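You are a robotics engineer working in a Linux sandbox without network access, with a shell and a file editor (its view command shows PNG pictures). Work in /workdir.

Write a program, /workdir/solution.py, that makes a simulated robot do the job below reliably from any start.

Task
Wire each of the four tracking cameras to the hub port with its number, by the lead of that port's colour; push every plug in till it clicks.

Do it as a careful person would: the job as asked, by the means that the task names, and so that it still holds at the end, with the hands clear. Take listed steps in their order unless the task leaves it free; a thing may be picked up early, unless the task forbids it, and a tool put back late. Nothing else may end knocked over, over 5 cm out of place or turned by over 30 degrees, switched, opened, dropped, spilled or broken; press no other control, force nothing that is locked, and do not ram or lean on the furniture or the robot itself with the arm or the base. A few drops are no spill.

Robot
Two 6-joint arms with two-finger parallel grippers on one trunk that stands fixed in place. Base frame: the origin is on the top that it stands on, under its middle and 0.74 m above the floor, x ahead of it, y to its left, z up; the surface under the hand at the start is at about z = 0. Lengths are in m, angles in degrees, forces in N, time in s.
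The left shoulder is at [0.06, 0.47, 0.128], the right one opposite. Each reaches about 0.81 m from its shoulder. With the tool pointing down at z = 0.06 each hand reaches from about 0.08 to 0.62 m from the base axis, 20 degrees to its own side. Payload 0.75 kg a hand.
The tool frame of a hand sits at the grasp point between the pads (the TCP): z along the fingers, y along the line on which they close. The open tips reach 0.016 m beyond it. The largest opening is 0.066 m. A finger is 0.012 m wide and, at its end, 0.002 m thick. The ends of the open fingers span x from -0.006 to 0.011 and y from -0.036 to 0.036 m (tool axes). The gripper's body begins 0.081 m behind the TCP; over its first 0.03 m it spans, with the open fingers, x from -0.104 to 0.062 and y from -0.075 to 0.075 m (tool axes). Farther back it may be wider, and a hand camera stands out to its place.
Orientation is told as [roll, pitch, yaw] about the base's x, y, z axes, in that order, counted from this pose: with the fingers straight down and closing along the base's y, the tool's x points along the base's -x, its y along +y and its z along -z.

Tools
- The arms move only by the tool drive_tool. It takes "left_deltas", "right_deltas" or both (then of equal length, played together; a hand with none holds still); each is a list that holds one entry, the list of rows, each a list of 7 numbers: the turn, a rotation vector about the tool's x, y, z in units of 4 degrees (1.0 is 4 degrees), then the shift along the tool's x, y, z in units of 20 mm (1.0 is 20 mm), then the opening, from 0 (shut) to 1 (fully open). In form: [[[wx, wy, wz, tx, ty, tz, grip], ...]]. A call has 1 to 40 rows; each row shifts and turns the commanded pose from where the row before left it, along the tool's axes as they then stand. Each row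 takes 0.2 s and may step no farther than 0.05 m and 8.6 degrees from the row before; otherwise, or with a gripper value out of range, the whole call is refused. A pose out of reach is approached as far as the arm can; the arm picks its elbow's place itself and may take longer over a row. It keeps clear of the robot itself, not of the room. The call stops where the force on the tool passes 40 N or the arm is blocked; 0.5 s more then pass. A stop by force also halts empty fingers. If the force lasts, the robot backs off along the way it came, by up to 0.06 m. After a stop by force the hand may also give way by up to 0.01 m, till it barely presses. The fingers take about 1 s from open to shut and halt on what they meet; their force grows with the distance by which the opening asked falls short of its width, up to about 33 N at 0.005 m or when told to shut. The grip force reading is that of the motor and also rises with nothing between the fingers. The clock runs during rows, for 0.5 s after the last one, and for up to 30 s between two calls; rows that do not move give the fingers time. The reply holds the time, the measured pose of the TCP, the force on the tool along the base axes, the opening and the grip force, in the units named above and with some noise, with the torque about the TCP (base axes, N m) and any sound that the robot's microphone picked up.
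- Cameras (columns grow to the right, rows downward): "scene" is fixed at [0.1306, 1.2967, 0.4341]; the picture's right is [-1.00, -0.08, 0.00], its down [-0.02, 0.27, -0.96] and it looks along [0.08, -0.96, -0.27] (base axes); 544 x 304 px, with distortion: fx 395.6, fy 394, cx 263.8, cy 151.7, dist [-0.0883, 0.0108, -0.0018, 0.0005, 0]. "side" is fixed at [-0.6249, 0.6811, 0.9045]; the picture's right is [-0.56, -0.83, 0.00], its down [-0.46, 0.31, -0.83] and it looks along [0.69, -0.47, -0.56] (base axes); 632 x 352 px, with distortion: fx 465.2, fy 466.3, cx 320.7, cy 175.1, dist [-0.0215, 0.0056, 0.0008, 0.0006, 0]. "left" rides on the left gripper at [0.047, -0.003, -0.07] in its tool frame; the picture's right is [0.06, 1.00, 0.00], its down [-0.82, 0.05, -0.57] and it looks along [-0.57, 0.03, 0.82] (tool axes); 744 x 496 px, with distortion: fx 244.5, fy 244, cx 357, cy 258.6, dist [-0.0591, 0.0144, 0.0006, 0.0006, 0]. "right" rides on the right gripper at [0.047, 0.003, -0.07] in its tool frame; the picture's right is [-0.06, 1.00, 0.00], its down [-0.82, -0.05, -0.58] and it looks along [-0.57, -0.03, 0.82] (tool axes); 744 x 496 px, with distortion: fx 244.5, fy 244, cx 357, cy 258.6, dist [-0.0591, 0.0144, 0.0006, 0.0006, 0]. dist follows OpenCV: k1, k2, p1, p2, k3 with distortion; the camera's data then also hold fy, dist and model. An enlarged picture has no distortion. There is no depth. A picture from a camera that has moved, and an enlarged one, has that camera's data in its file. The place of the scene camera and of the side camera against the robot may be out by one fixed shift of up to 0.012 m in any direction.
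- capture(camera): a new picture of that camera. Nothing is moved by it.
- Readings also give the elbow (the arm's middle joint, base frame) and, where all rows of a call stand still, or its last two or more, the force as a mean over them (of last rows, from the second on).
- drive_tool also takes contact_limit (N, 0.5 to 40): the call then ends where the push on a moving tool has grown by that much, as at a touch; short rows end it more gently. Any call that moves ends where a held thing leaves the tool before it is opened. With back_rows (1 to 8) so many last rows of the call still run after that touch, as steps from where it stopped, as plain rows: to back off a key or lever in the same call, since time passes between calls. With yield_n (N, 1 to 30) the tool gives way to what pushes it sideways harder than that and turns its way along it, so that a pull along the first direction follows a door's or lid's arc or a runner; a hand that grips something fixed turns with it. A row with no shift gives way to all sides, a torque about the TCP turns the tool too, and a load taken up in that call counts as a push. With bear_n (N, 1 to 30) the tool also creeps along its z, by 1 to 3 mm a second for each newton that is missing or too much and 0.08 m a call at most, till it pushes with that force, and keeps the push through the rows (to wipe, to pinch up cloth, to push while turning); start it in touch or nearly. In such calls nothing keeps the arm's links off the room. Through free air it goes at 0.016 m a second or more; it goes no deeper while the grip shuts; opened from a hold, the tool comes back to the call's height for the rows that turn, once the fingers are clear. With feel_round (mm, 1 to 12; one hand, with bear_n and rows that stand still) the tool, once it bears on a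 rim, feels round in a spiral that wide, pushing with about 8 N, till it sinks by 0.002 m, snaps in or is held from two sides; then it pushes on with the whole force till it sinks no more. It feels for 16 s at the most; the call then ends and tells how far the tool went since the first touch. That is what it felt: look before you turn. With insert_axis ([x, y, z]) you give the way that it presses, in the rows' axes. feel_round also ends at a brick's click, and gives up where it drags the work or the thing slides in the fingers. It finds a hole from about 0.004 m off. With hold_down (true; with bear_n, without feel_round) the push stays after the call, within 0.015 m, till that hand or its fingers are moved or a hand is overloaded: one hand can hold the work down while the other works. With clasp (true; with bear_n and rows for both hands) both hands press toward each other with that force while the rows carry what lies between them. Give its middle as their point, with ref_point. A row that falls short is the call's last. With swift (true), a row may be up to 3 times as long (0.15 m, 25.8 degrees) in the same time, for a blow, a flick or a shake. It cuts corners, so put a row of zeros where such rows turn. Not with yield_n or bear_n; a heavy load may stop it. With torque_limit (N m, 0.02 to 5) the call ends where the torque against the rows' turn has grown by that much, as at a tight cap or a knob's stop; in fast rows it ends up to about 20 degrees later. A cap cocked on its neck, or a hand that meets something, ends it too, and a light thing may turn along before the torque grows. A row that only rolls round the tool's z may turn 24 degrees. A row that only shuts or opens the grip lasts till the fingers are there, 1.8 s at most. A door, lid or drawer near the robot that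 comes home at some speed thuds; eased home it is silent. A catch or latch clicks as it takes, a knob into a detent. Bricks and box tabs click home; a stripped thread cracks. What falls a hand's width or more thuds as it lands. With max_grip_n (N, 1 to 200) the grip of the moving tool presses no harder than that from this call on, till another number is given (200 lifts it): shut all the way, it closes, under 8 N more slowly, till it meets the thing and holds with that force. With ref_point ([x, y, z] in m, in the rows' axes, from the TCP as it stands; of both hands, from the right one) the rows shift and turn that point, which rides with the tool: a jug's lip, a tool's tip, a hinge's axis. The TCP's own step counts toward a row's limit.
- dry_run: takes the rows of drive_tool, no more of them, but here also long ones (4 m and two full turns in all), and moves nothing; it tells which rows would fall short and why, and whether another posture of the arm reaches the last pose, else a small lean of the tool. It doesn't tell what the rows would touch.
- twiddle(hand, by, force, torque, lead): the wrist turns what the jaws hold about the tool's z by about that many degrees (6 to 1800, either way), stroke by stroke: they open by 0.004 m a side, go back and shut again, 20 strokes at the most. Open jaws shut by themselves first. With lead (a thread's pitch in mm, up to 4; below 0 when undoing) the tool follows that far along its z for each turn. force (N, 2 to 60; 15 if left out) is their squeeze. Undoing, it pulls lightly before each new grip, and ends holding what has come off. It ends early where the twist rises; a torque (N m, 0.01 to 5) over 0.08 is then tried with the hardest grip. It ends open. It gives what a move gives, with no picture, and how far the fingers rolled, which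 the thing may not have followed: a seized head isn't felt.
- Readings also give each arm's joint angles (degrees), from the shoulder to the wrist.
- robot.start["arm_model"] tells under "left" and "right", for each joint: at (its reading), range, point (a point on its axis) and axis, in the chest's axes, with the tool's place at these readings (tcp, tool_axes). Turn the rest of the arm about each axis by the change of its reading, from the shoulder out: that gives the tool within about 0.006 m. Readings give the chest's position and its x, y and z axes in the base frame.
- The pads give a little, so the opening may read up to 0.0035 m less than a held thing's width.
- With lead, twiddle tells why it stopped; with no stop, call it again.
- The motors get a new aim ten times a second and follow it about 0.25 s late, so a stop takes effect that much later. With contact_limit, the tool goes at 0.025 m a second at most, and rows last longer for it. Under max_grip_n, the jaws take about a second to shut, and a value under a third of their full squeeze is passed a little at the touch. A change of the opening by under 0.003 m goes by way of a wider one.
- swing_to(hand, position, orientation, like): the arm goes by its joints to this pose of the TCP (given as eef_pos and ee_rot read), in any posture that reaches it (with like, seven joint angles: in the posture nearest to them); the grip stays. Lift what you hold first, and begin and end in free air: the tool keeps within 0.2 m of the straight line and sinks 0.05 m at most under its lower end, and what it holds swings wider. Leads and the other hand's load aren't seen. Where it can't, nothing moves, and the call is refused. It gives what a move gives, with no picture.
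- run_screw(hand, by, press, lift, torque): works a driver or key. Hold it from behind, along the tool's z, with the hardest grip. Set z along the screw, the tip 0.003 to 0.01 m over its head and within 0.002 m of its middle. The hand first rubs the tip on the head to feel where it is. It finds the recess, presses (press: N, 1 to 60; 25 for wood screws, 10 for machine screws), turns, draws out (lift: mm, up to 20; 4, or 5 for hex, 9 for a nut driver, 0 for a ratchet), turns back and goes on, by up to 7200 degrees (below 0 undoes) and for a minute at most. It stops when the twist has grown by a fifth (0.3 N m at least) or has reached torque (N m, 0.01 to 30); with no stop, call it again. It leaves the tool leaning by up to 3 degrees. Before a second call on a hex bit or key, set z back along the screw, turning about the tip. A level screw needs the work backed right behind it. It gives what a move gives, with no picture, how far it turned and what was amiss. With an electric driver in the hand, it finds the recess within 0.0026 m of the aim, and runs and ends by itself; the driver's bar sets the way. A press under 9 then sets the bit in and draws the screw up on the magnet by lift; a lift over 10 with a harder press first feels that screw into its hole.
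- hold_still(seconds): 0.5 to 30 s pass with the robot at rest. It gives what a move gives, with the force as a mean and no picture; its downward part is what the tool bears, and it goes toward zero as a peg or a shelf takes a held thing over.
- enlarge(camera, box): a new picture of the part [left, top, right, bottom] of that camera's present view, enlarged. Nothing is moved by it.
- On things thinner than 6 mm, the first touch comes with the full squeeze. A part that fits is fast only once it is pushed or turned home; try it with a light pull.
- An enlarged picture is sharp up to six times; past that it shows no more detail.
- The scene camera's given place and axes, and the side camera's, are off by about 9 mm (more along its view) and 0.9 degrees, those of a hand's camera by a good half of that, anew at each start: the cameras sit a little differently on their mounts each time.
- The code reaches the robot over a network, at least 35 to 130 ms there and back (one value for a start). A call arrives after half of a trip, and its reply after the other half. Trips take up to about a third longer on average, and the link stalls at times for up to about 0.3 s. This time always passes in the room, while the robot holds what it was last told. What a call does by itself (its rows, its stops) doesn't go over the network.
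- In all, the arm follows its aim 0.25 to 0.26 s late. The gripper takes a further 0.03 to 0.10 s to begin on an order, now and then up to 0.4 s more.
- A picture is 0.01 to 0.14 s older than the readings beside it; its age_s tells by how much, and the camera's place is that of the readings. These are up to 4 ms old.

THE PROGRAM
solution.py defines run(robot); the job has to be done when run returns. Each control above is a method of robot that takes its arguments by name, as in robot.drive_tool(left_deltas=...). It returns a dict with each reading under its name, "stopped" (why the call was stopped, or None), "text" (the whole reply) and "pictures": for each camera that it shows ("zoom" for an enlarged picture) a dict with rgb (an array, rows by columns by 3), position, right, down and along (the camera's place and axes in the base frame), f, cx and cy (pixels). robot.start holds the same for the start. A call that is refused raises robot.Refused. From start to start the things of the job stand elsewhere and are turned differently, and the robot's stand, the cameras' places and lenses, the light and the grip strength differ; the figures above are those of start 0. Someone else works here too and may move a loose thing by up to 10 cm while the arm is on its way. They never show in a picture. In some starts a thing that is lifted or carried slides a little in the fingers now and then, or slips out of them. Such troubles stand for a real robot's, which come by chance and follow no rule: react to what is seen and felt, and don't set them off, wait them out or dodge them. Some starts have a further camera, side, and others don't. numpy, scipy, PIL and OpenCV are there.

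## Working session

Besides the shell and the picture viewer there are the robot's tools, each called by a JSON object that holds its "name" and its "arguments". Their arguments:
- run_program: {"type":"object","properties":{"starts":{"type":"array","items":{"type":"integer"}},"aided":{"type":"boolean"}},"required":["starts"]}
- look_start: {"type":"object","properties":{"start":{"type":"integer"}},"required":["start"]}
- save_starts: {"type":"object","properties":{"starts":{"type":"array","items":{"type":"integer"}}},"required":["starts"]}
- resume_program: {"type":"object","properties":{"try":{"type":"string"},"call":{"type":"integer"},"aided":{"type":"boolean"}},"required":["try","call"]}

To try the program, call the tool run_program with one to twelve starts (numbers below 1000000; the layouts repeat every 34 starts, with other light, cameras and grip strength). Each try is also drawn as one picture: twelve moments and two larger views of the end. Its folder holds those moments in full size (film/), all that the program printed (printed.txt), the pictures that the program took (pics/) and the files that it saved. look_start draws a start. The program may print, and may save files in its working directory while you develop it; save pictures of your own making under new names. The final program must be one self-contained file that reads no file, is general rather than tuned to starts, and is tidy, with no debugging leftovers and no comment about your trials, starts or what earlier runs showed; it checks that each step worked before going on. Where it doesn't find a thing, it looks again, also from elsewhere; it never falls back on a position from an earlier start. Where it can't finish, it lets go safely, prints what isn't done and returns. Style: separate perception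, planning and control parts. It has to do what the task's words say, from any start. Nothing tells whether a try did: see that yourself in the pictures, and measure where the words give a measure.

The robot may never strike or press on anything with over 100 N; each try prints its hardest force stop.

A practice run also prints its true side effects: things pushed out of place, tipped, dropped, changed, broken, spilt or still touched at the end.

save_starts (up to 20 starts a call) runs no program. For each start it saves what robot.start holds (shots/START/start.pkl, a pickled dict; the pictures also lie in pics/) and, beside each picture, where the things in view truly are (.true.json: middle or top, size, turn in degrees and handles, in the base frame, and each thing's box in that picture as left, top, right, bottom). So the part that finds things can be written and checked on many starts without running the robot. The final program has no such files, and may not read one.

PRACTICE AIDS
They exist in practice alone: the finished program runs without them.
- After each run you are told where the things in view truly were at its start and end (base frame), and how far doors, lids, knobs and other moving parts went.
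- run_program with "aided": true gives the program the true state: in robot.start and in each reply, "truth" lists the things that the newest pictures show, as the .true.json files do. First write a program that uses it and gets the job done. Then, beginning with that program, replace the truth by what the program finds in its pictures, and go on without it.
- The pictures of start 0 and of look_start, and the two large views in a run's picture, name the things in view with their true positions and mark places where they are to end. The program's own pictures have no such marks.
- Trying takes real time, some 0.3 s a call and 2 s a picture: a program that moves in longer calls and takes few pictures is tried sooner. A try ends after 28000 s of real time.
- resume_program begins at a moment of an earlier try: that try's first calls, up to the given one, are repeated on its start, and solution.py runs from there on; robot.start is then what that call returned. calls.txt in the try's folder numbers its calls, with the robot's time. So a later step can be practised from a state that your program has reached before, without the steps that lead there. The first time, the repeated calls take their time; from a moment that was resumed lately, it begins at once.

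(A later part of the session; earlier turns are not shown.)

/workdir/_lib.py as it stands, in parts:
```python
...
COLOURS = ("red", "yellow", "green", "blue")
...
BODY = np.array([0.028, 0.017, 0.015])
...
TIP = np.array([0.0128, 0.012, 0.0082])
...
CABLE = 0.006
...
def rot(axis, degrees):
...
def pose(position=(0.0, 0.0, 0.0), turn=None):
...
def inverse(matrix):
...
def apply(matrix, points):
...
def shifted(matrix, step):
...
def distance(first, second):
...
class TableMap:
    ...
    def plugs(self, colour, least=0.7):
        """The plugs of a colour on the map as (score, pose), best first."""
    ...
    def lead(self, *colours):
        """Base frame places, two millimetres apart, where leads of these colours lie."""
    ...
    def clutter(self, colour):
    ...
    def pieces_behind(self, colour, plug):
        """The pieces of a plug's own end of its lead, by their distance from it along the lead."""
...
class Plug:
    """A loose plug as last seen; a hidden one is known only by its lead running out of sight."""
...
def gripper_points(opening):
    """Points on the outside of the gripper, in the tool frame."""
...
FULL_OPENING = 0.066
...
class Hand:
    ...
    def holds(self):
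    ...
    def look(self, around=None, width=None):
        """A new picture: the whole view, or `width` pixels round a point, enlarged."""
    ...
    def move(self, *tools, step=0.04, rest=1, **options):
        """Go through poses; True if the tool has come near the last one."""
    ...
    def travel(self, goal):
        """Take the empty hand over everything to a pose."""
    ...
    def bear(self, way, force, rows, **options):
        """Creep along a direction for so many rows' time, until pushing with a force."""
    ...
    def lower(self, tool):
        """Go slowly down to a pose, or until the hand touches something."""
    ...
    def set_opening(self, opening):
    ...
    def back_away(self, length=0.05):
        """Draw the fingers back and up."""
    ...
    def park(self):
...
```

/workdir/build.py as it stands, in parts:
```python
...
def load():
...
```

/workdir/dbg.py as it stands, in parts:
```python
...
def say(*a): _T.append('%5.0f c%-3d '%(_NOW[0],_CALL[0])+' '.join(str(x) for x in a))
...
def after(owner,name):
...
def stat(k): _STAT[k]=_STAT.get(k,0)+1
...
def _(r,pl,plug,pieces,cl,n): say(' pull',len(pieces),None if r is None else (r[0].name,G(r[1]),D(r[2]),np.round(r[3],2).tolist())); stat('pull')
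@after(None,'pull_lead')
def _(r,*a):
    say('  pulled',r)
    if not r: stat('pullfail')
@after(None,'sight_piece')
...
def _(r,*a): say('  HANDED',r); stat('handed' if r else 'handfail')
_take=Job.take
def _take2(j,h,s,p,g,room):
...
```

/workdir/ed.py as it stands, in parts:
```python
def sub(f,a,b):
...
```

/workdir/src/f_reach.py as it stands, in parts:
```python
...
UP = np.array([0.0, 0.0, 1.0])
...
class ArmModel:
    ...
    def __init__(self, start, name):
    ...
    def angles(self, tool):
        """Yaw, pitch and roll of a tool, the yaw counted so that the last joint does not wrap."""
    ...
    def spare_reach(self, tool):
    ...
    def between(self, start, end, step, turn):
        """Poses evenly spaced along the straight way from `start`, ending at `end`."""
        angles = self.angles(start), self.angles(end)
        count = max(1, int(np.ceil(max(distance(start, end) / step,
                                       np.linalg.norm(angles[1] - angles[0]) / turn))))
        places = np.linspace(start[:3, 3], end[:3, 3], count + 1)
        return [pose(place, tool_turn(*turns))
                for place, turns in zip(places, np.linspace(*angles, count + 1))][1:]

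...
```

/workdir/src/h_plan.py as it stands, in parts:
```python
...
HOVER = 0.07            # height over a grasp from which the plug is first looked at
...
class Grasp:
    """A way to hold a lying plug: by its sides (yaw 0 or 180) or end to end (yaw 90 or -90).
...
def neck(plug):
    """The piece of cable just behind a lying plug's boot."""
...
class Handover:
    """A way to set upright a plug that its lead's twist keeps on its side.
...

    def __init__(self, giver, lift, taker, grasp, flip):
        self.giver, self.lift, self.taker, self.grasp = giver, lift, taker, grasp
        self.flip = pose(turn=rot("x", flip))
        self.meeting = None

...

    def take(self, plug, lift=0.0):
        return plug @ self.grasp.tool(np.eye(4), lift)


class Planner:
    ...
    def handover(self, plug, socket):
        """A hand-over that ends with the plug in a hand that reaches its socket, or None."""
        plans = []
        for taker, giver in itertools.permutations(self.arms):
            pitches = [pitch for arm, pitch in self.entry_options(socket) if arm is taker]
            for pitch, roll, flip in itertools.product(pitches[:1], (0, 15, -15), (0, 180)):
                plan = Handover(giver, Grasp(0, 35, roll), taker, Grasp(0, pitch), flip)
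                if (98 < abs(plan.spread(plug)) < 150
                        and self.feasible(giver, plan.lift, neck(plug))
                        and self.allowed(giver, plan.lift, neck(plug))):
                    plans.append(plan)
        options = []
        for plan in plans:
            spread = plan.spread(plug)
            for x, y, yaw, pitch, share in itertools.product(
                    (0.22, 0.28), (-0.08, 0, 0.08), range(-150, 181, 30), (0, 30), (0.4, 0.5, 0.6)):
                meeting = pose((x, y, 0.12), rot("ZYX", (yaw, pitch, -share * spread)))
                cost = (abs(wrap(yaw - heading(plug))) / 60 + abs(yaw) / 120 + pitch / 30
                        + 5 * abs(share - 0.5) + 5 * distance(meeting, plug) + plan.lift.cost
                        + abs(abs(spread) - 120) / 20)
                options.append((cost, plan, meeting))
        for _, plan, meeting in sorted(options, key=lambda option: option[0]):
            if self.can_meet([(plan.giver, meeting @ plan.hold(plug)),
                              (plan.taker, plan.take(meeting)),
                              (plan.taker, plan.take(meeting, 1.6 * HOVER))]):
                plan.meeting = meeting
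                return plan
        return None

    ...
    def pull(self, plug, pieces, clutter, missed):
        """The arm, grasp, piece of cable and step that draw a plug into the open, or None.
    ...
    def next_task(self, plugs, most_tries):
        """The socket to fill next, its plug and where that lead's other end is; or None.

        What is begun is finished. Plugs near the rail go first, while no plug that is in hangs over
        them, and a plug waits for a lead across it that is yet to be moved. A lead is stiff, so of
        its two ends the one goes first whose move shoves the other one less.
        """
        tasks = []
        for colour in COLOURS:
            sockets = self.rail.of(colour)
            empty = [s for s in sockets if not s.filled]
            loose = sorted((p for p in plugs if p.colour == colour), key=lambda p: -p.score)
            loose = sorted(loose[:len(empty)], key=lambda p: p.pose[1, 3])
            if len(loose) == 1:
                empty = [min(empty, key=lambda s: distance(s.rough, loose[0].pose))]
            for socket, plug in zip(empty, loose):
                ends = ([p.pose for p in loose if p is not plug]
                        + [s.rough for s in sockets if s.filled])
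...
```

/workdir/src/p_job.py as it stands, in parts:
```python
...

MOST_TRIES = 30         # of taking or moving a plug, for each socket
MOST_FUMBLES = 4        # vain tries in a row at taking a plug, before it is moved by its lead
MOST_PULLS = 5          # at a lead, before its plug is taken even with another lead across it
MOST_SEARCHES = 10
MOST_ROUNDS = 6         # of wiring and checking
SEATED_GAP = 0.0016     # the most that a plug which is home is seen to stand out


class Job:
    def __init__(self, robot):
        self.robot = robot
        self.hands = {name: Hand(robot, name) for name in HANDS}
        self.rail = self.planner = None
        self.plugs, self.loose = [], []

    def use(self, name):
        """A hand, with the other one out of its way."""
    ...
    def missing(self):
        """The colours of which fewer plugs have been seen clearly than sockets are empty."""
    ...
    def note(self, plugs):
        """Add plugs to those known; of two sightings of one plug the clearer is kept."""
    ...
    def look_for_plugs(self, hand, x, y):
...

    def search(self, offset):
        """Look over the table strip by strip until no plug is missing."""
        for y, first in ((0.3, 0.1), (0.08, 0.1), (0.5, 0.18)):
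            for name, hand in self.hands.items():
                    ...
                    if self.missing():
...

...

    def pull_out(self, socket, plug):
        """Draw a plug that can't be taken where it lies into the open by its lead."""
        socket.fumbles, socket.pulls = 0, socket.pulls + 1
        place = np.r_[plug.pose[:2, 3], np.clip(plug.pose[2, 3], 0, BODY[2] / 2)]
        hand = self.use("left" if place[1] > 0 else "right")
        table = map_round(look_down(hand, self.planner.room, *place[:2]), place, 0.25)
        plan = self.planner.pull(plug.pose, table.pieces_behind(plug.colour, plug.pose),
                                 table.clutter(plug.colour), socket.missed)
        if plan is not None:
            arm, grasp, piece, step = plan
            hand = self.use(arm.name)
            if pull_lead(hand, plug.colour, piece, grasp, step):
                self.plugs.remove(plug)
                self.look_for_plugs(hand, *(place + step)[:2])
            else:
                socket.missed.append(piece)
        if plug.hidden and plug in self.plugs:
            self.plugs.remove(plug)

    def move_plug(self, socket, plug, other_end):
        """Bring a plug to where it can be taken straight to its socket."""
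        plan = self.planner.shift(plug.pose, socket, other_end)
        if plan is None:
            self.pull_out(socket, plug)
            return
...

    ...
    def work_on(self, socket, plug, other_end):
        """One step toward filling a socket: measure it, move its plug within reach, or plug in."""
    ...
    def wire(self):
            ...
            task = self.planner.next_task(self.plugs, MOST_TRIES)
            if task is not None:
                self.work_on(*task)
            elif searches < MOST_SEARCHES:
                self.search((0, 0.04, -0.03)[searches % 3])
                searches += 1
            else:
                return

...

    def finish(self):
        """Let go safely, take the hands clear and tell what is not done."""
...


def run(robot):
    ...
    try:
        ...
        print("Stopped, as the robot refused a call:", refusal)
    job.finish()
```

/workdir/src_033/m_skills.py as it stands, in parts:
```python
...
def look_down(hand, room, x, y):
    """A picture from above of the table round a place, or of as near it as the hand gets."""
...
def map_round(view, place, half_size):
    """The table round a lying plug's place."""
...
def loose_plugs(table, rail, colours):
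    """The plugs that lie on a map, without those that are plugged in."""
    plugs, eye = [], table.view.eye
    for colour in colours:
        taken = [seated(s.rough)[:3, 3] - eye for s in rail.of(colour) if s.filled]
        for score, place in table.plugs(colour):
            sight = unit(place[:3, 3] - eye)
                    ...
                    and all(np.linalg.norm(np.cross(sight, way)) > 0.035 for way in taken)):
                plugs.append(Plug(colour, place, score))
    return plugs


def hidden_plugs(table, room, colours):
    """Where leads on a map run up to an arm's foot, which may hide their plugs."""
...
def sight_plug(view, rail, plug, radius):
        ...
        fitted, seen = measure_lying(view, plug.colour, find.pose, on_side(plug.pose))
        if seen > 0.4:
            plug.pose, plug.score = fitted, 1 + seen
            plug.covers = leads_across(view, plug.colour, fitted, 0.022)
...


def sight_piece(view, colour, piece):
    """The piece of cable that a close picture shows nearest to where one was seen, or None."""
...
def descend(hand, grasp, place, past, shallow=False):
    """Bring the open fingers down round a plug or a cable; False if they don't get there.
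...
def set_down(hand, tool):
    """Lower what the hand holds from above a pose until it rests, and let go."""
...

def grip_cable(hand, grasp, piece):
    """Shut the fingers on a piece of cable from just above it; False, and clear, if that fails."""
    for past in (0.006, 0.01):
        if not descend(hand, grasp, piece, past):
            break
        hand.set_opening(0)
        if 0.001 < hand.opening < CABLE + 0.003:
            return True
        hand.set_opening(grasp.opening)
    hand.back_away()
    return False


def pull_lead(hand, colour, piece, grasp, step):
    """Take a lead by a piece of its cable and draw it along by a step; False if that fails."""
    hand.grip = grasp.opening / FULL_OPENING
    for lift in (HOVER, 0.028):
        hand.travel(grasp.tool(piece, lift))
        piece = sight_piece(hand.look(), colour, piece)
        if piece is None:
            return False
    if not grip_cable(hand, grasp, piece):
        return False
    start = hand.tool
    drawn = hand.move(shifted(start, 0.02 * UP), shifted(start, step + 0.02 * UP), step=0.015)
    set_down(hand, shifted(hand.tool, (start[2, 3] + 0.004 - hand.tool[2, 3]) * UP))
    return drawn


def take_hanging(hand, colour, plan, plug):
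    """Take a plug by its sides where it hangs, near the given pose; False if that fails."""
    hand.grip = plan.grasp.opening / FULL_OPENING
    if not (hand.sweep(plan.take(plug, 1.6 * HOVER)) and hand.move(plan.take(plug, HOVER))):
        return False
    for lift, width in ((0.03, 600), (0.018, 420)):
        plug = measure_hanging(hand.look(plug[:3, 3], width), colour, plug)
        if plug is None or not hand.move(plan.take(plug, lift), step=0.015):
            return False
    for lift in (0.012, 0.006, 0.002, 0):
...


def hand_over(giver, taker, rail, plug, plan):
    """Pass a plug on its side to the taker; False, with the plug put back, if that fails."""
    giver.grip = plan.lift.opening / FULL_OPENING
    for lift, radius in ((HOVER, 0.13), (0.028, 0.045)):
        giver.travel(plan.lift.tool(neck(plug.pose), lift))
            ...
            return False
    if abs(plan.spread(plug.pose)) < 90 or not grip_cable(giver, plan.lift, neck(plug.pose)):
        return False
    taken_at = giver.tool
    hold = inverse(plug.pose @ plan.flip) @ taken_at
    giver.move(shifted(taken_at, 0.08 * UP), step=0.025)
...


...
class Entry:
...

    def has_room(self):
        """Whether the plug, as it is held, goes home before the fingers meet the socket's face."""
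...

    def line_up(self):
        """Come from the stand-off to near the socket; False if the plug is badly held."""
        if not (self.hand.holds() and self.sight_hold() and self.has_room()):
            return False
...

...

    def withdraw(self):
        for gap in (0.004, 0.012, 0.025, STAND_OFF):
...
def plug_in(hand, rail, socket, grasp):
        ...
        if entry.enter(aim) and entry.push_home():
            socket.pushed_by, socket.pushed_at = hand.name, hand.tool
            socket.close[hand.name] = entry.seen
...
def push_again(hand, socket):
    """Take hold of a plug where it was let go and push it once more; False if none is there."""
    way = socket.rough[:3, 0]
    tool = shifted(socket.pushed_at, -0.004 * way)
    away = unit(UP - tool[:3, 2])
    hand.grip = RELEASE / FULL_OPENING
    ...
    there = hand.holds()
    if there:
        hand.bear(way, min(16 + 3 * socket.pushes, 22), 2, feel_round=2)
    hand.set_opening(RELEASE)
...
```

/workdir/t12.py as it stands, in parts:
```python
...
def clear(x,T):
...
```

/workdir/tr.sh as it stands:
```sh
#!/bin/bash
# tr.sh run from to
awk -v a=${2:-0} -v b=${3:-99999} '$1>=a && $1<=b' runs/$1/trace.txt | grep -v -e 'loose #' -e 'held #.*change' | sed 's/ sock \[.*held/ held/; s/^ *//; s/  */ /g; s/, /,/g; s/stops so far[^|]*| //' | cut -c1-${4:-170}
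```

```bash
cd /workdir && cat > /tmp/e5.py <<'EOF'
from ed import *
# (a) finds on the rail count for less
sub('m_skills.py','''    """The plugs that lie on a map, without those that are plugged in."""
''','''    """The plugs that lie on a map, without those that are plugged in.

    A find at the rail counts for less, as a camera's housing may pass for a plug.
    """
''')
sub('m_skills.py','''                plugs.append(Plug(colour, place, score))
    return plugs


def hidden''','''                plugs.append(Plug(colour, place, score - 0.15 * (gap < 0.02)))
    return plugs


def hidden''')
between('p_job.py','    def pull_out(','    def move_plug(','''    def pull_out(self, socket, plug):
        """Draw a plug that can't be taken where it lies into the open by its lead.

        The plug has to be found anew afterwards, unless the hand merely missed the lead.
        """
        socket.fumbles, socket.pulls = 0, socket.pulls + 1
        place = np.r_[plug.pose[:2, 3], np.clip(plug.pose[2, 3], 0, BODY[2] / 2)]
        hand = self.use("left" if place[1] > 0 else "right")
        x, y = place[:2] + VIEW_SHIFTS[(socket.pulls - 1) % len(VIEW_SHIFTS)]
        table = map_round(look_down(hand, self.planner.room, x, y), place, 0.25)
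        plan = self.planner.pull(plug.pose, table.pieces_behind(plug.colour, plug.pose),
                                 table.clutter(plug.colour), socket.missed)
        self.plugs.remove(plug)
        if plan is None:
            return
        arm, grasp, piece, step = plan
        hand = self.use(arm.name)
        if catch_lead(hand, plug.colour, piece, grasp):
            self.look_for_plugs(hand, *(place + draw_lead(hand, step))[:2])
        else:
            socket.missed.append(piece)
            self.note([] if plug.hidden else [plug])

''')
between('m_skills.py','def grip_cable(','def take_hanging(','''def grip_cable(hand, grasp, piece):
    """Shut the fingers on a piece of cable from just above it; False, and clear, if that fails."""
    for past in (0.006, 0.01):
        if not descend(hand, grasp, piece, past):
            break
        if grasp.roll:
            # Fingers that lean sideways get nearer the table once they are almost shut.
            hand.set_opening(CABLE + 0.005)
            hand.lower(shifted(hand.tool, -0.005 * UP))
        hand.set_opening(0)
        if 0.001 < hand.opening < CABLE + 0.003:
            return True
        hand.set_opening(grasp.opening)
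    hand.back_away()
    return False


def catch_lead(hand, colour, piece, grasp):
    """Take hold of a lead by a piece of its cable; False if that fails."""
    hand.grip = grasp.opening / FULL_OPENING
    for lift in (HOVER, 0.028):
        hand.travel(grasp.tool(piece, lift))
        piece = sight_piece(hand.look(), colour, piece)
        if piece is None:
            return False
    return grip_cable(hand, grasp, piece)


def draw_lead(hand, step):
    """Draw the lead that the hand holds along by a step and let go; returns the step made."""
    start = hand.tool
    hand.move(shifted(start, 0.02 * UP), shifted(start, step + 0.02 * UP), step=0.015)
    made = (hand.tool - start)[:3, 3] * (1, 1, 0)
    set_down(hand, pose(start[:3, 3] + made + 0.004 * UP, hand.tool[:3, :3]))
    return made


''')
sub('p_job.py','''MOST_TRIES = 30 ''','''MOST_TRIES = 40 ''')
sub('p_job.py','''MOST_SEARCHES = 10
''','''MOST_SEARCHES = 15
''')
sub('p_job.py','''stand out


class Job:''','''stand out
VIEW_SHIFTS = ((0, 0), (-0.07, 0.05), (-0.07, -0.05), (0, 0.08), (-0.12, 0), (0, -0.08))


class Job:''')
sub('p_job.py','''    def search(self, offset):
        """Look over the table strip by strip until no plug is missing."""
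''','''    def search(self, offset):
        """Look over the table strip by strip until no plug is missing."""
''')
# (b), (c)
between('m_skills.py','    def has_room(','    def line_up(','''    def well_held(self):
        """Whether the plug is held firmly, and goes home before the fingers meet the socket."""
        ahead = apply(inverse(self.held), gripper_points(self.hand.opening))
        return ((inverse(self.meant_hold) @ self.held)[0, 3] < 0.007
                and ahead[ahead[:, 2] < 0.08, 0].max() < BODY[0] / 2 - 0.002
                and self.hand.arm.spare_reach(self.tool(-TIP[0])) > -0.012)

''')
sub('m_skills.py','self.has_room()','self.well_held()')
sub('m_skills.py','''    def withdraw(self):''','''    def home_grip(self):
        """The tool's pose for holding the plug by its middle once it is home."""
        return self.tool(-TIP[0]) @ self.held @ inverse(self.meant_hold)

    def withdraw(self):''')
sub('m_skills.py','socket.pushed_by, socket.pushed_at = hand.name, hand.tool','socket.pushed_by, socket.pushed_at = hand.name, entry.home_grip()')
sub('m_skills.py','''    """Take hold of a plug where it was let go and push it once more; False if none is there."""
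    way = socket.rough[:3, 0]
    tool = shifted(socket.pushed_at, -0.004 * way)
''','''    """Take hold of a plug in its socket and push it once more; False if none is there."""
    way = socket.rough[:3, 0]
    tool = shifted(socket.pushed_at, -0.003 * way)
''')
sub('m_skills.py','''    if there:
        hand.bear(''','''    if hand.opening > BODY[1] - 0.003:
        hand.bear(''')
# (d)
sub('f_reach.py','''        count = max(1, int(np.ceil(max(distance(start, end) / step,
                                       np.linalg.norm(angles[1] - angles[0]) / turn))))
''','''        # Under a roll, yaw and pitch add up to a larger turn.
        roll = np.radians(min(max(abs(angles[0][2]), abs(angles[1][2])), 90))
        whole_turn = np.linalg.norm(angles[1] - angles[0]) * np.sqrt(1 + np.sin(roll))
        count = max(1, int(np.ceil(max(distance(start, end) / step, whole_turn / turn))))
''')
sub('p_job.py','''            if task is not None:
                self.work_on(*task)
''','''            if task is not None:
                try:
                    self.work_on(*task)
                except self.robot.Refused:
                    self.let_go()
''')
between('p_job.py','    def finish(self):','        for colour in COLOURS:\n            filled','''    def let_go(self):
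        """Put down whatever the hands hold and take them clear."""
        for hand in self.hands.values():
            if hand.holds():
                set_down(hand, shifted(hand.tool, (0.012 - hand.tool[2, 3]) * UP))
            hand.grip = 1.0
            hand.park()

    def report(self):
        """Tell what is not done."""
''')
sub('p_job.py','''    job.finish()''','''    job.let_go()
    job.report()''')
# (e)
between('h_plan.py','    def __init__(self, giver','    def take(self, plug, lift','''    def __init__(self, giver, lift, taker, grasp):
        self.giver, self.lift, self.taker, self.grasp = giver, lift, taker, grasp
        self.meeting = None

    def upright(self, plug):
        """A lying plug's pose with that side up which faces away from the giver's fingers."""
        flipped = self.lift.tool(neck(plug))[:3, 2] @ plug[:3, 2] < 0
        return plug @ pose(turn=rot("x", 180 * flipped))

    def hold(self, plug):
        """The giver's tool in the frame of the upright plug."""
        return inverse(self.upright(plug)) @ self.lift.tool(neck(plug))

    def spread(self, plug):
        """The angle about the plug's axis from the taker's fingers to the giver's."""
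        fingers = self.hold(plug)[:3, 2]
        return float(np.degrees(np.arctan2(fingers[1], -fingers[2])))

''')
sub('h_plan.py','''            for pitch, roll, flip in itertools.product(pitches[:1], (0, 15, -15), (0, 180)):
                plan = Handover(giver, Grasp(0, 35, roll), taker, Grasp(0, pitch), flip)
''','''            for pitch, roll in itertools.product(pitches[:1], (0, 15, -15)):
                plan = Handover(giver, Grasp(0, 35, roll), taker, Grasp(0, pitch))
''')
sub('m_skills.py','''    giver.grip = plan.lift.opening / FULL_OPENING
    for lift, radius''','''    planned_spread = plan.spread(plug.pose)
    giver.grip = plan.lift.opening / FULL_OPENING
    for lift, radius''')
sub('m_skills.py','''    if abs(plan.spread(plug.pose)) < 90 or not grip_cable(giver, plan.lift, neck(plug.pose)):
        return False
''','''    if (plan.spread(plug.pose) * planned_spread < 0
            or not grip_cable(giver, plan.lift, neck(plug.pose))):
        return False
''')
sub('m_skills.py','hold = inverse(plug.pose @ plan.flip) @ taken_at','hold = inverse(plan.upright(plug.pose)) @ taken_at')
# (f)
sub('m_skills.py','''        if seen > 0.4:
            plug.pose''','''        if seen > 0.4 and fitted[2, 3] > -0.016:
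            plug.pose''')
sub('/workdir/dbg.py','''@after(None,'pull_lead')
def _(r,*a):
    say('  pulled',r)
''','''@after(None,'draw_lead')
def _(r,*a): say('  drawn',np.round(r,3))
@after(None,'catch_lead')
def _(r,*a):
    say('  pull caught',r)
''')
sub('/workdir/dbg.py','''_take=Job.take''','''@after(Job,'let_go')
def _(r,j): say('LET GO'); stat('letgo')
_take=Job.take''')
EOF
python3 /tmp/e5.py; sed -i 's/job.finish()/job.let_go(); job.report()/' mkres.py mkres2.py; awk 'length>100{print FILENAME":"FNR": "$0}' src/*.py; python3 mk.py dbg.py && python3 -c "import solution"; grep -h 'lying #' runs/03*/trace.txt runs/029*/trace.txt | sed 's/.*\[\([^]]*\)\] \[.*\] \(.*\)/\1, \2/' | awk -F', ' '$4>0.4 && $3<-8{print $3,$4}' | sort -n | tr '\n' ';'
```

```text
-29.9 0.71;-27.5 0.42;-11.3 0.82;-8.3 0.86;
```

```bash
cd /workdir && cat > /tmp/e6.py <<'EOF'
from ed import *
sub('p_job.py','''        if plan is None:
            return
        arm, grasp, piece, step = plan
''','''        if plan is None:
            self.set_aside.append(Plug(plug.colour, plug.pose, min(plug.score, 0.5), plug.hidden))
            return
        arm, grasp, piece, step = plan
''')
sub('p_job.py','self.plugs, self.loose = [], []','self.plugs, self.set_aside, self.loose = [], [], []')
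sub('p_job.py','''        """Look over the table strip by strip until no plug is missing."""
''','''        """Look over the table strip by strip until no plug is missing.

        Plugs that were set aside count again, as unclear finds.
        """
        self.note([plug for plug in self.set_aside if not plug.hidden])
        self.set_aside = []
''')
EOF
python3 /tmp/e6.py; python3 mk.py dbg.py && python3 -c "import solution"; cat mkres2.py | head -30; grep -nE 'c(437|529) ' runs/033_start60/trace.txt | cut -c1-100;  python3 mkres.py 033_start60 r0,r1,y1,g0,g1,b0,b1 y 12 2>&1 | tail -1 | cut -c1-200; ls shots | tr '\n' ' '
```

```text
# mkres.py start 'filled list of (colour,index)' only_colour  -> solution.py that carries on from a resumed moment
import sys,pickle,json,os,re,glob,numpy as np
run,filled,only=sys.argv[1],sys.argv[2],sys.argv[3]
n=int(run.split('start')[1])
seen={}
for l in open(f'runs/{run}/trace.txt'):
    m=re.search(r'sockets #\d+ (\[.*\])',l)
    if m and float(l.split()[0])<45:
        for c,x,y,z in eval(m[1]): seen.setdefault(c,[]).append((x,y,z))
socks=[]
for c,name in zip('rygb',("red","yellow","green","blue")):
    P=np.array(seen[c],float); mid=(P[:,1].max()+P[:,1].min())/2
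    for part in (P[P[:,1]<mid],P[P[:,1]>=mid]): socks.append((name,(part.mean(axis=0)/1000).round(4).tolist()))
code=f'''
class _Proxy:
    def __init__(s,r,st): s._r,s.start=r,st
    def __getattr__(s,k): return getattr(s._r,k)
def _run(robot):
    job=Job(_Proxy(robot,_pk.load(open('/workdir/shots/{n}/start.pkl','rb'))))
    now=robot.hold_still(seconds=0.5)
    for h in job.hands.values():
        h.read(now); h.aimed_turn=h.tool[:3,:3]
    for h in job.hands.values():
        h.grip=1.0; h.park(); h.move(h.tool); h.calibrate(h.look())
    job.rail=Rail([(np.array([0.2,0,0.2]),[(c,pose(p)) for c,p in {socks}])])
    for c in COLOURS:
        for i,s in enumerate(job.rail.of(c)):
            s.filled=c[0]+str(i) in {filled.split(',')}
            if not s.filled and c[0] not in '{only}': s.tries=99
    job.planner=Planner(job.rail,[h.arm for h in job.hands.values()],lambda arm,tools: job.use(arm.name).could_go(tools))
282:  562 c437   loose #110 [('y', 1.0, 132, -35, -147)]
283:  562 c437   lying #110 yellow [133.0, -32.9, 10.1] [85, -1, -150] 0.85
284:  562 c437 TASK yellow socket y -275 plug [133.0, -32.9, 10.1] [85, -1, -150] gap 238 tries 5 
342:  692 c529   sockets #128 []
343:  692 c529 TASK yellow socket y -275 plug [200.0, -32.0, 7.3] [0, 0, -50] gap 171 tries 8 
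[('red', [0.363, 0.17, 0.022]), ('red', [0.352, 0.306, 0.017]), ('yellow', [0.384, -0.275, 0.04]), ('yellow', [0.3625, 0.1055, 0.0245]), ('green', [0.362, 0.038, 0.028]), ('green', [0.34, 0.433, 0.013
0 1 10 11 12 13 14 15 16 17 18 19 2 20 21 22 23 24 25 26 27 28 29 3 30 31 32 33 34 35 4 5 6 7 8 9 
```

{"name": "save_starts", "arguments": {"starts": [49,51,59,60]}}

```text
shots/49: start.pkl, pics/000_scene.true.json, pics/000_right.true.json, pics/000_left.true.json, pics/000_side.true.json
shots/51: start.pkl, pics/000_scene.true.json, pics/000_right.true.json, pics/000_left.true.json, pics/000_side.true.json
shots/59: start.pkl, pics/000_scene.true.json, pics/000_right.true.json, pics/000_left.true.json, pics/000_side.true.json
shots/60: start.pkl, pics/000_scene.true.json, pics/000_right.true.json, pics/000_left.true.json, pics/000_side.true.json
```

{"name": "resume_program", "arguments": {"try": "033_start60", "call": 532}}

```text
start 60: the program ran to its end; ended at 1075 s after 204 calls; force stops 1, the hardest at 40 N; side effects: none; picture: runs/035_start60/film.png
truly, at the start (base frame, m): blue lead middle [0.091, -0.017, 0.003]; blue plug middle [0.104, 0.304, 0.008], turned -2.0 degrees; blue plug middle [0.078, -0.339, 0.008], turned 178.0 degrees; red lead middle [0.211, 0.177, 0.003]; red plug middle [0.23, 0.498, 0.008], turned -3.0 degrees; red plug middle [0.194, -0.144, 0.008], turned 177.0 degrees; green lead middle [0.31, -0.041, 0.003]; green plug middle [0.325, 0.28, 0.008], turned -3.0 degrees; green plug middle [0.297, -0.362, 0.008], turned 177.0 degrees; yellow lead middle [0.268, 0.068, 0.003]; yellow plug middle [0.289, 0.389, 0.008], turned -4.0 degrees; yellow plug middle [0.245, -0.252, 0.008], turned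 176.0 degrees
truly, at the end (base frame, m): blue lead middle [0.198, -0.058, 0.012]; blue plug middle [0.36, -0.004, 0.034], turned -93.0 degrees; blue plug middle [0.361, -0.144, 0.034], turned -91.0 degrees; red lead middle [0.2, 0.227, 0.015]; red plug middle [0.361, 0.285, 0.034], turned -90.0 degrees; red plug middle [0.361, 0.145, 0.035], turned -89.0 degrees; green lead middle [0.22, 0.211, 0.012]; green plug middle [0.361, 0.415, 0.034], turned -89.0 degrees; green plug middle [0.361, 0.045, 0.034], turned -91.0 degrees; yellow lead middle [0.274, -0.033, 0.015]; yellow plug middle [0.361, 0.095, 0.034], turned -90.0 degrees; yellow plug middle [0.155, -0.026, 0.009], turned 144.0 degrees
Not done: the yellow lead has 1 of its 2 plugs in.
{'search': 1, 'take': 8, 'down': 5, 'handfail': 3, 'short': 9, 'out': 8, 'forcestop': 1, 'letgo': 2}
```

```bash
cd /workdir; ./tr.sh 035_start60 700 9999 190 | grep -vE 'sight|msock|set down|closed in|shut 0.01' | head -90
```

```text
702 c4 calib left True [-0.5,-1.2,2.3] [0,0,0]
708 c7 calib right True [-1.8,4.7,-2.9] [0,0,0]
724 c18 SEARCHED []
724 c18 TASK yellow socket y -275 plug [150.2,-34.2,7.5] [0,0,-152] gap 219 tries 0 
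727 c20 shift ('left','grasp(0,25,0)','[200.0,-40.0,7.5] [0,0,-50]')
727 c20 take left grasp(0,25,0) clear 59
734 c22 lying #7 yellow [154.1,-15.0,13.6] [86,-3,-144] 0.81
734 c22 TASK yellow socket y -275 plug [154.1,-15.0,13.6] [86,-3,-144] gap 214 tries 1 
734 c24 handover ('left','grasp(0,35,15)','spread',108,'[220.0,-80.0,120.0] [-65,30,-150]')
744 c27 sockets #8 [('y',377,-275,33)]
744 c28 TASK yellow socket y -275 plug [154.1,-15.0,13.6] [86,-3,-144] gap 214 tries 1 
747 c31 handover ('left','grasp(0,35,15)','spread',108,'[220.0,-80.0,120.0] [-65,30,-150]')
754 c33 lying #10 yellow [163.9,-19.6,18.7] [88,1,-140] 0.84
756 c35 lying #11 yellow [165.4,-22.1,17.2] [87,-5,-142] 0.81
760 c38 ! left stopped in row 4 (left hand): LIMIT
763 c41 shut 0.0036
779 c47 hanging #12 [8.3,19.1,6.2] [5,-10,34]
785 c49 hanging #13 None
806 c58 HANDED False
806 c58 TASK yellow socket y -275 plug [165.4,-22.1,17.2] [87,-5,-142] gap 203 tries 2 
806 c58 handover ('left','grasp(0,35,15)','spread',107,'[220.0,-80.0,120.0] [-54,30,-120]')
807 c60 lying #14 yellow [169.5,-27.5,16.6] [87,-1,-139] 0.8
810 c62 lying #15 yellow [171.4,-27.6,16.2] [87,-6,-140] 0.84
814 c65 ! left stopped in row 4 (left hand): LIMIT
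817 c68 shut 0.0034
830 c74 hanging #16 [15.9,-5.8,-3.2] [1,1,18]
836 c76 hanging #17 [-2.2,1.9,1.6] [1,-1,-2]
862 c91 HANDED False
862 c91 TASK yellow socket y -275 plug [171.4,-27.6,16.2] [87,-6,-140] gap 197 tries 3 
862 c92 shift ('left','grasp(90,40,0)','[220.0,0.0,7.5] [0,0,-46]')
862 c92 take left grasp(90,40,0) clear 12
867 c94 lying #18 yellow [170.1,-16.7,2.8] [-87,-6,-138] 0.85
870 c97 lying #19 yellow [180.1,-14.2,3.1] [84,-3,-135] 0.9
876 c102 shut 0.0273
885 c110 ! left stopped in row 4 (left hand): LIMIT
887 c112 TASK yellow socket y -275 plug [220.0,0.0,3.1] [0,0,-46] gap 147 tries 4 
891 c113 take right grasp(0,25,0) clear 47
896 c115 lying #22 yellow [188.5,2.3,12.0] [85,-2,-145] 0.84
896 c115 TASK yellow socket y -275 plug [188.5,2.3,12.0] [85,-2,-145] gap 178 tries 5 
896 c115 handover None
901 c117 shift ('left','grasp(90,40,0)','[220.0,-40.0,7.5] [0,0,-48]')
901 c117 take left grasp(90,40,0) clear 42
905 c119 lying #23 yellow [185.9,14.9,5.0] [68,-3,-141] 0.89
907 c122 lying #24 yellow [193.6,16.9,5.8] [76,-3,-140] 0.91
914 c127 shut 0.0273
924 c135 ! left stopped in row 4 (left hand): LIMIT
926 c137 TASK yellow socket y -275 plug [220.0,-40.0,5.8] [0,0,-48] gap 149 tries 6 
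930 c138 take right grasp(0,25,0) clear 48
934 c140 lying #27 yellow [134.3,-88.8,11.6] [88,-4,-105] 0.86
934 c140 TASK yellow socket y -275 plug [134.3,-88.8,11.6] [88,-4,-105] gap 238 tries 7 
940 c142 handover ('left','grasp(0,35,-15)','spread',-102,'[220.0,-80.0,120.0] [62,30,-60]')
945 c144 lying #28 yellow [124.6,-81.1,22.2] [81,0,-106] 0.9
948 c146 lying #29 yellow [128.9,-80.0,17.8] [84,-5,-103] 0.82
956 c153 shut 0.0036
957 c154 ! move short left [142.0,-29.1,79.7] [-161,32,87] wanted [144.7,-38.0,106.1] [-162,35,88]
977 c160 hanging #30 [6.6,-1.6,-24.1] [-21,25,7]
986 c161 ! right right OUT: row 19 (row 19: joint 5 at its end (1 is at the shoulder); short by 0.001 m and 4.0 degrees)
987 c162 ! right right OUT: row 1 (row 1: joint 5 at its end (1 is at the shoulder); short by 0.002 m and 4.0 degrees)
987 c162 ! move short right [176.6,-115.7,155.4] [128,-17,5] wanted [225.3,-103.2,135.5] [133,-17,129]
988 c164 ! right right OUT: row 1 (row 1: joint 5 at its end (1 is at the shoulder); short by 0.017 m and 0.0 degrees)
988 c164 ! move short right [176.5,-115.6,155.4] [128,-17,5] wanted [159.2,-61.8,196.4] [128,-17,5]
990 c165 ! right right OUT: row 4 (row 4: the arm would meet the other arm; short by 0.012 m and 4.0 degrees)
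991 c166 ! move short right [186.8,-127.9,157.0] [133,-21,-3] wanted [250.0,-420.0,220.0] [180,10,180]
992 c167 ! right right OUT: row 2 (row 2: the arm would meet the other arm; short by 0.008 m and 6.0 degrees)
992 c167 ! move short right [186.8,-128.1,157.1] [133,-21,-3] wanted [250.0,-420.0,220.0] [180,10,180]
993 c168 ! right right OUT: row 2 (row 2: joint 5 at its end (1 is at the shoulder); short by 0.021 m and 0.0 degrees)
993 c168 ! move short right [184.8,-130.3,167.7] [131,-20,-3] wanted [186.8,-128.1,200.0] [133,-21,-3]
994 c169 ! left left OUT: row 2 (row 2: the arm would meet the other arm; short by 0.021 m and 2.0 degrees)
994 c169 ! move short left [239.6,-32.9,150.5] [-150,-4,145] wanted [250.0,420.0,220.0] [180,10,180]
995 c170 ! left left OUT: row 1 (row 1: the arm would meet the other arm; short by 0.026 m and 0.0 degrees)
995 c170 ! move short left [239.6,-32.9,150.7] [-150,-4,145] wanted [239.6,-32.9,200.0] [-150,-4,145]
996 c171 ! left stopped (left hand): the force on the tool passed its limit at 40 N 
1005 c172 LET GO
1005 c172 TASK yellow socket y -275 plug [128.9,-80.0,17.8] [84,-5,-103] gap 243 tries 8 
1005 c173 handover ('left','grasp(0,35,-15)','spread',-98,'[220.0,-80.0,120.0] [59,30,-60]')
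1010 c174 ! move short left [151.5,6.0,135.6] [-113,48,134] wanted [164.5,-24.6,96.4] [-162,34,87]
1010 c175 lying #31 yellow [156.1,-94.8,24.1] [87,-6,-109] 0.84
1010 c175 HANDED False
1010 c175 TASK yellow socket y -275 plug [156.1,-94.8,24.1] [87,-6,-109] gap 216 tries 9 
1019 c177 shift ('right','grasp(-90,40,0)','[200.0,0.0,7.5] [0,0,-36]')
1019 c177 take right grasp(-90,40,0) clear 56
1026 c179 lying #32 yellow [146.2,-96.3,8.9] [84,-2,-109] 0.89
1028 c182 lying #33 yellow [144.1,-96.6,8.5] [-84,-1,-110] 0.84
1033 c186 shut 0.0271
1043 c194 ! right stopped in row 4 (right hand): LIMIT
1045 c196 TASK yellow socket y -275 plug [200.0,-24.0,7.5] [0,0,-36] gap 168 tries 10 
1045 c196 take right grasp(0,25,0) clear 45
1056 c199 lying #36 yellow [162.8,-35.9,7.2] [-40,-11,-127] 0.75
1056 c199 TASK yellow socket y -275 plug [162.8,-35.9,7.2] [-40,-11,-127] gap 206 tries 11 
1061 c201 shift ('left','grasp(0,25,0)','[200.0,-80.0,7.2] [0,0,0]')
```

```bash
cd /workdir && ./tr.sh 035_start60 830 862 190;  python3 show.py runs/035_start60 '[12,13,16,17,30,28]' 2 0.8
```

```text
830 c74 hanging #16 [15.9,-5.8,-3.2] [1,1,18]
836 c76 hanging #17 [-2.2,1.9,1.6] [1,-1,-2]
846 c82 shut 0.0141
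862 c91 set down [206.8,4.6,30.0] [161,34,29]
862 c91 HANDED False
862 c91 TASK yellow socket y -275 plug [171.4,-27.6,16.2] [87,-6,-140] gap 197 tries 3 
862 c92 shift ('left','grasp(90,40,0)','[220.0,0.0,7.5] [0,0,-46]')
862 c92 take left grasp(90,40,0) clear 12
```

View /workdir/v/a.png

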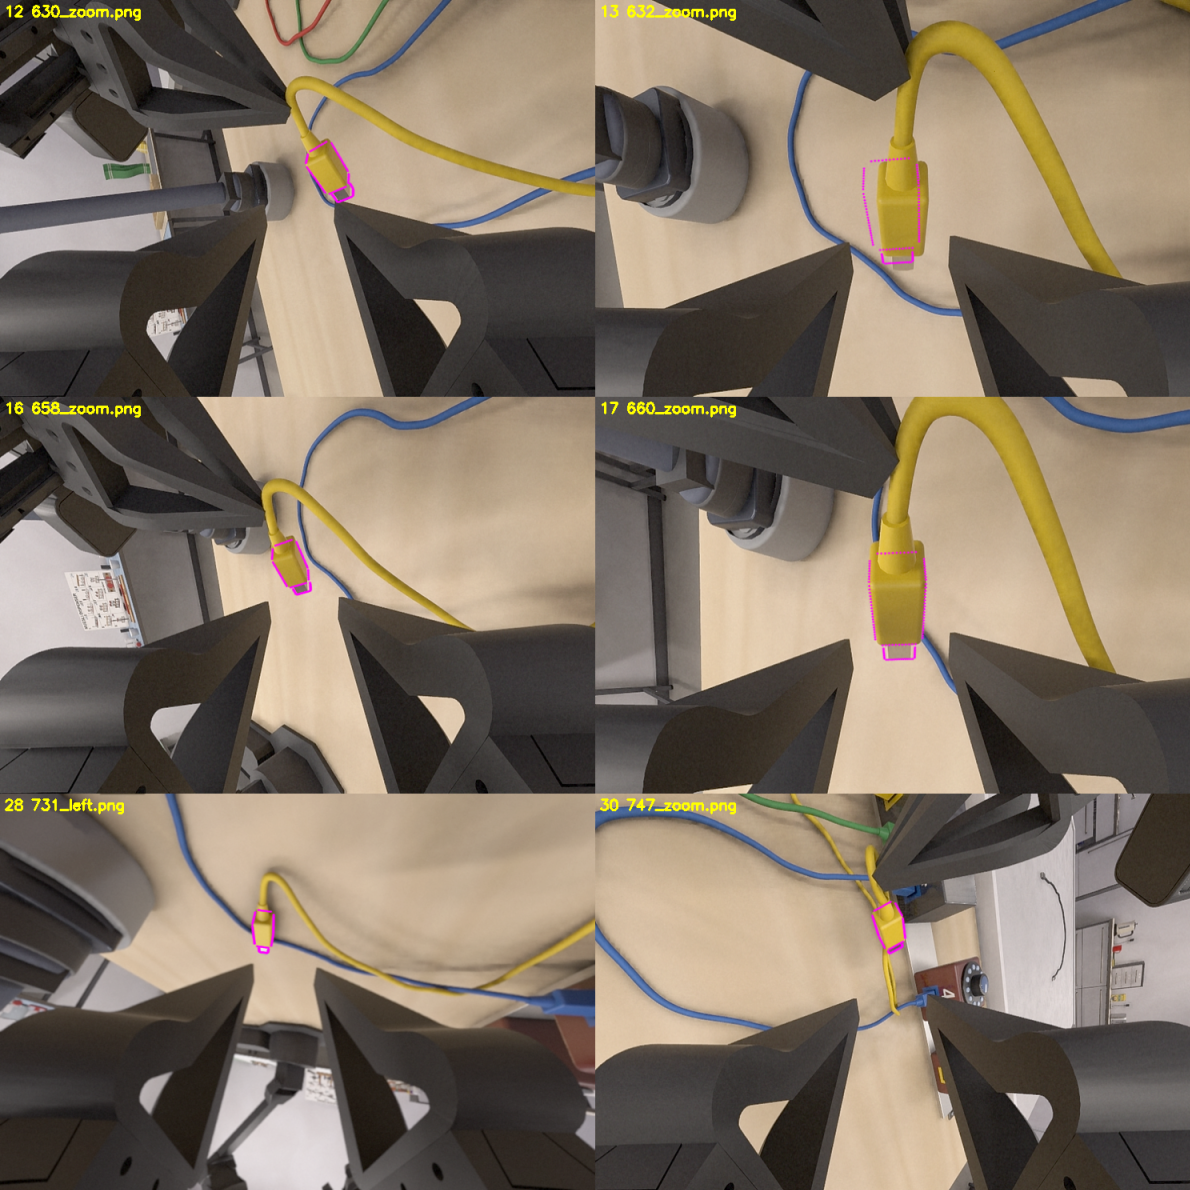

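```bash
cd /workdir && for f in runs/0[1-3]*/trace.txt; do n=$(grep -c 'HANDED' $f); e=$(grep -cE "shift \('[a-z]+', 'grasp\(-?90,(40|-15)," $f); if [ $n -gt 0 -o $e -gt 0 ]; then echo $(dirname $f | cut -d/ -f2) rolls $e $(grep -E 'HANDED' $f | awk '{print $2,$4}' | tr '\n' ' '); fi; done; python3 - <<'EOF'
import pickle,numpy as np
s=pickle.load(open('/workdir/shots/60/start.pkl','rb'))
print(np.round(s['arm_model']['left']['range']))
EOF
```

```text
014_start0 rolls 8
014_start1 rolls 1
014_start19 rolls 3
014_start3 rolls 1
018_start3 rolls 4
021_start6 rolls 24
021_start8 rolls 11
023_start6 rolls 1 c68 False
024_start6 rolls 1 c64 True
025_start17 rolls 1
029_start25 rolls 2
029_start6 rolls 7
031_start24 rolls 1
033_start40 rolls 3
033_start49 rolls 2 c421 False c423 False c590 False
033_start60 rolls 10 c455 False c472 False c548 False c564 False c615 False c630 False c661 False c717 False
035_start60 rolls 3 c58 False c91 False c175 False
[[-175.  175.]
 [-104.   70.]
 [   0.    0.]
 [   2.  178.]
 [-175.  175.]
 [-105.  126.]
 [-175.  175.]]
```

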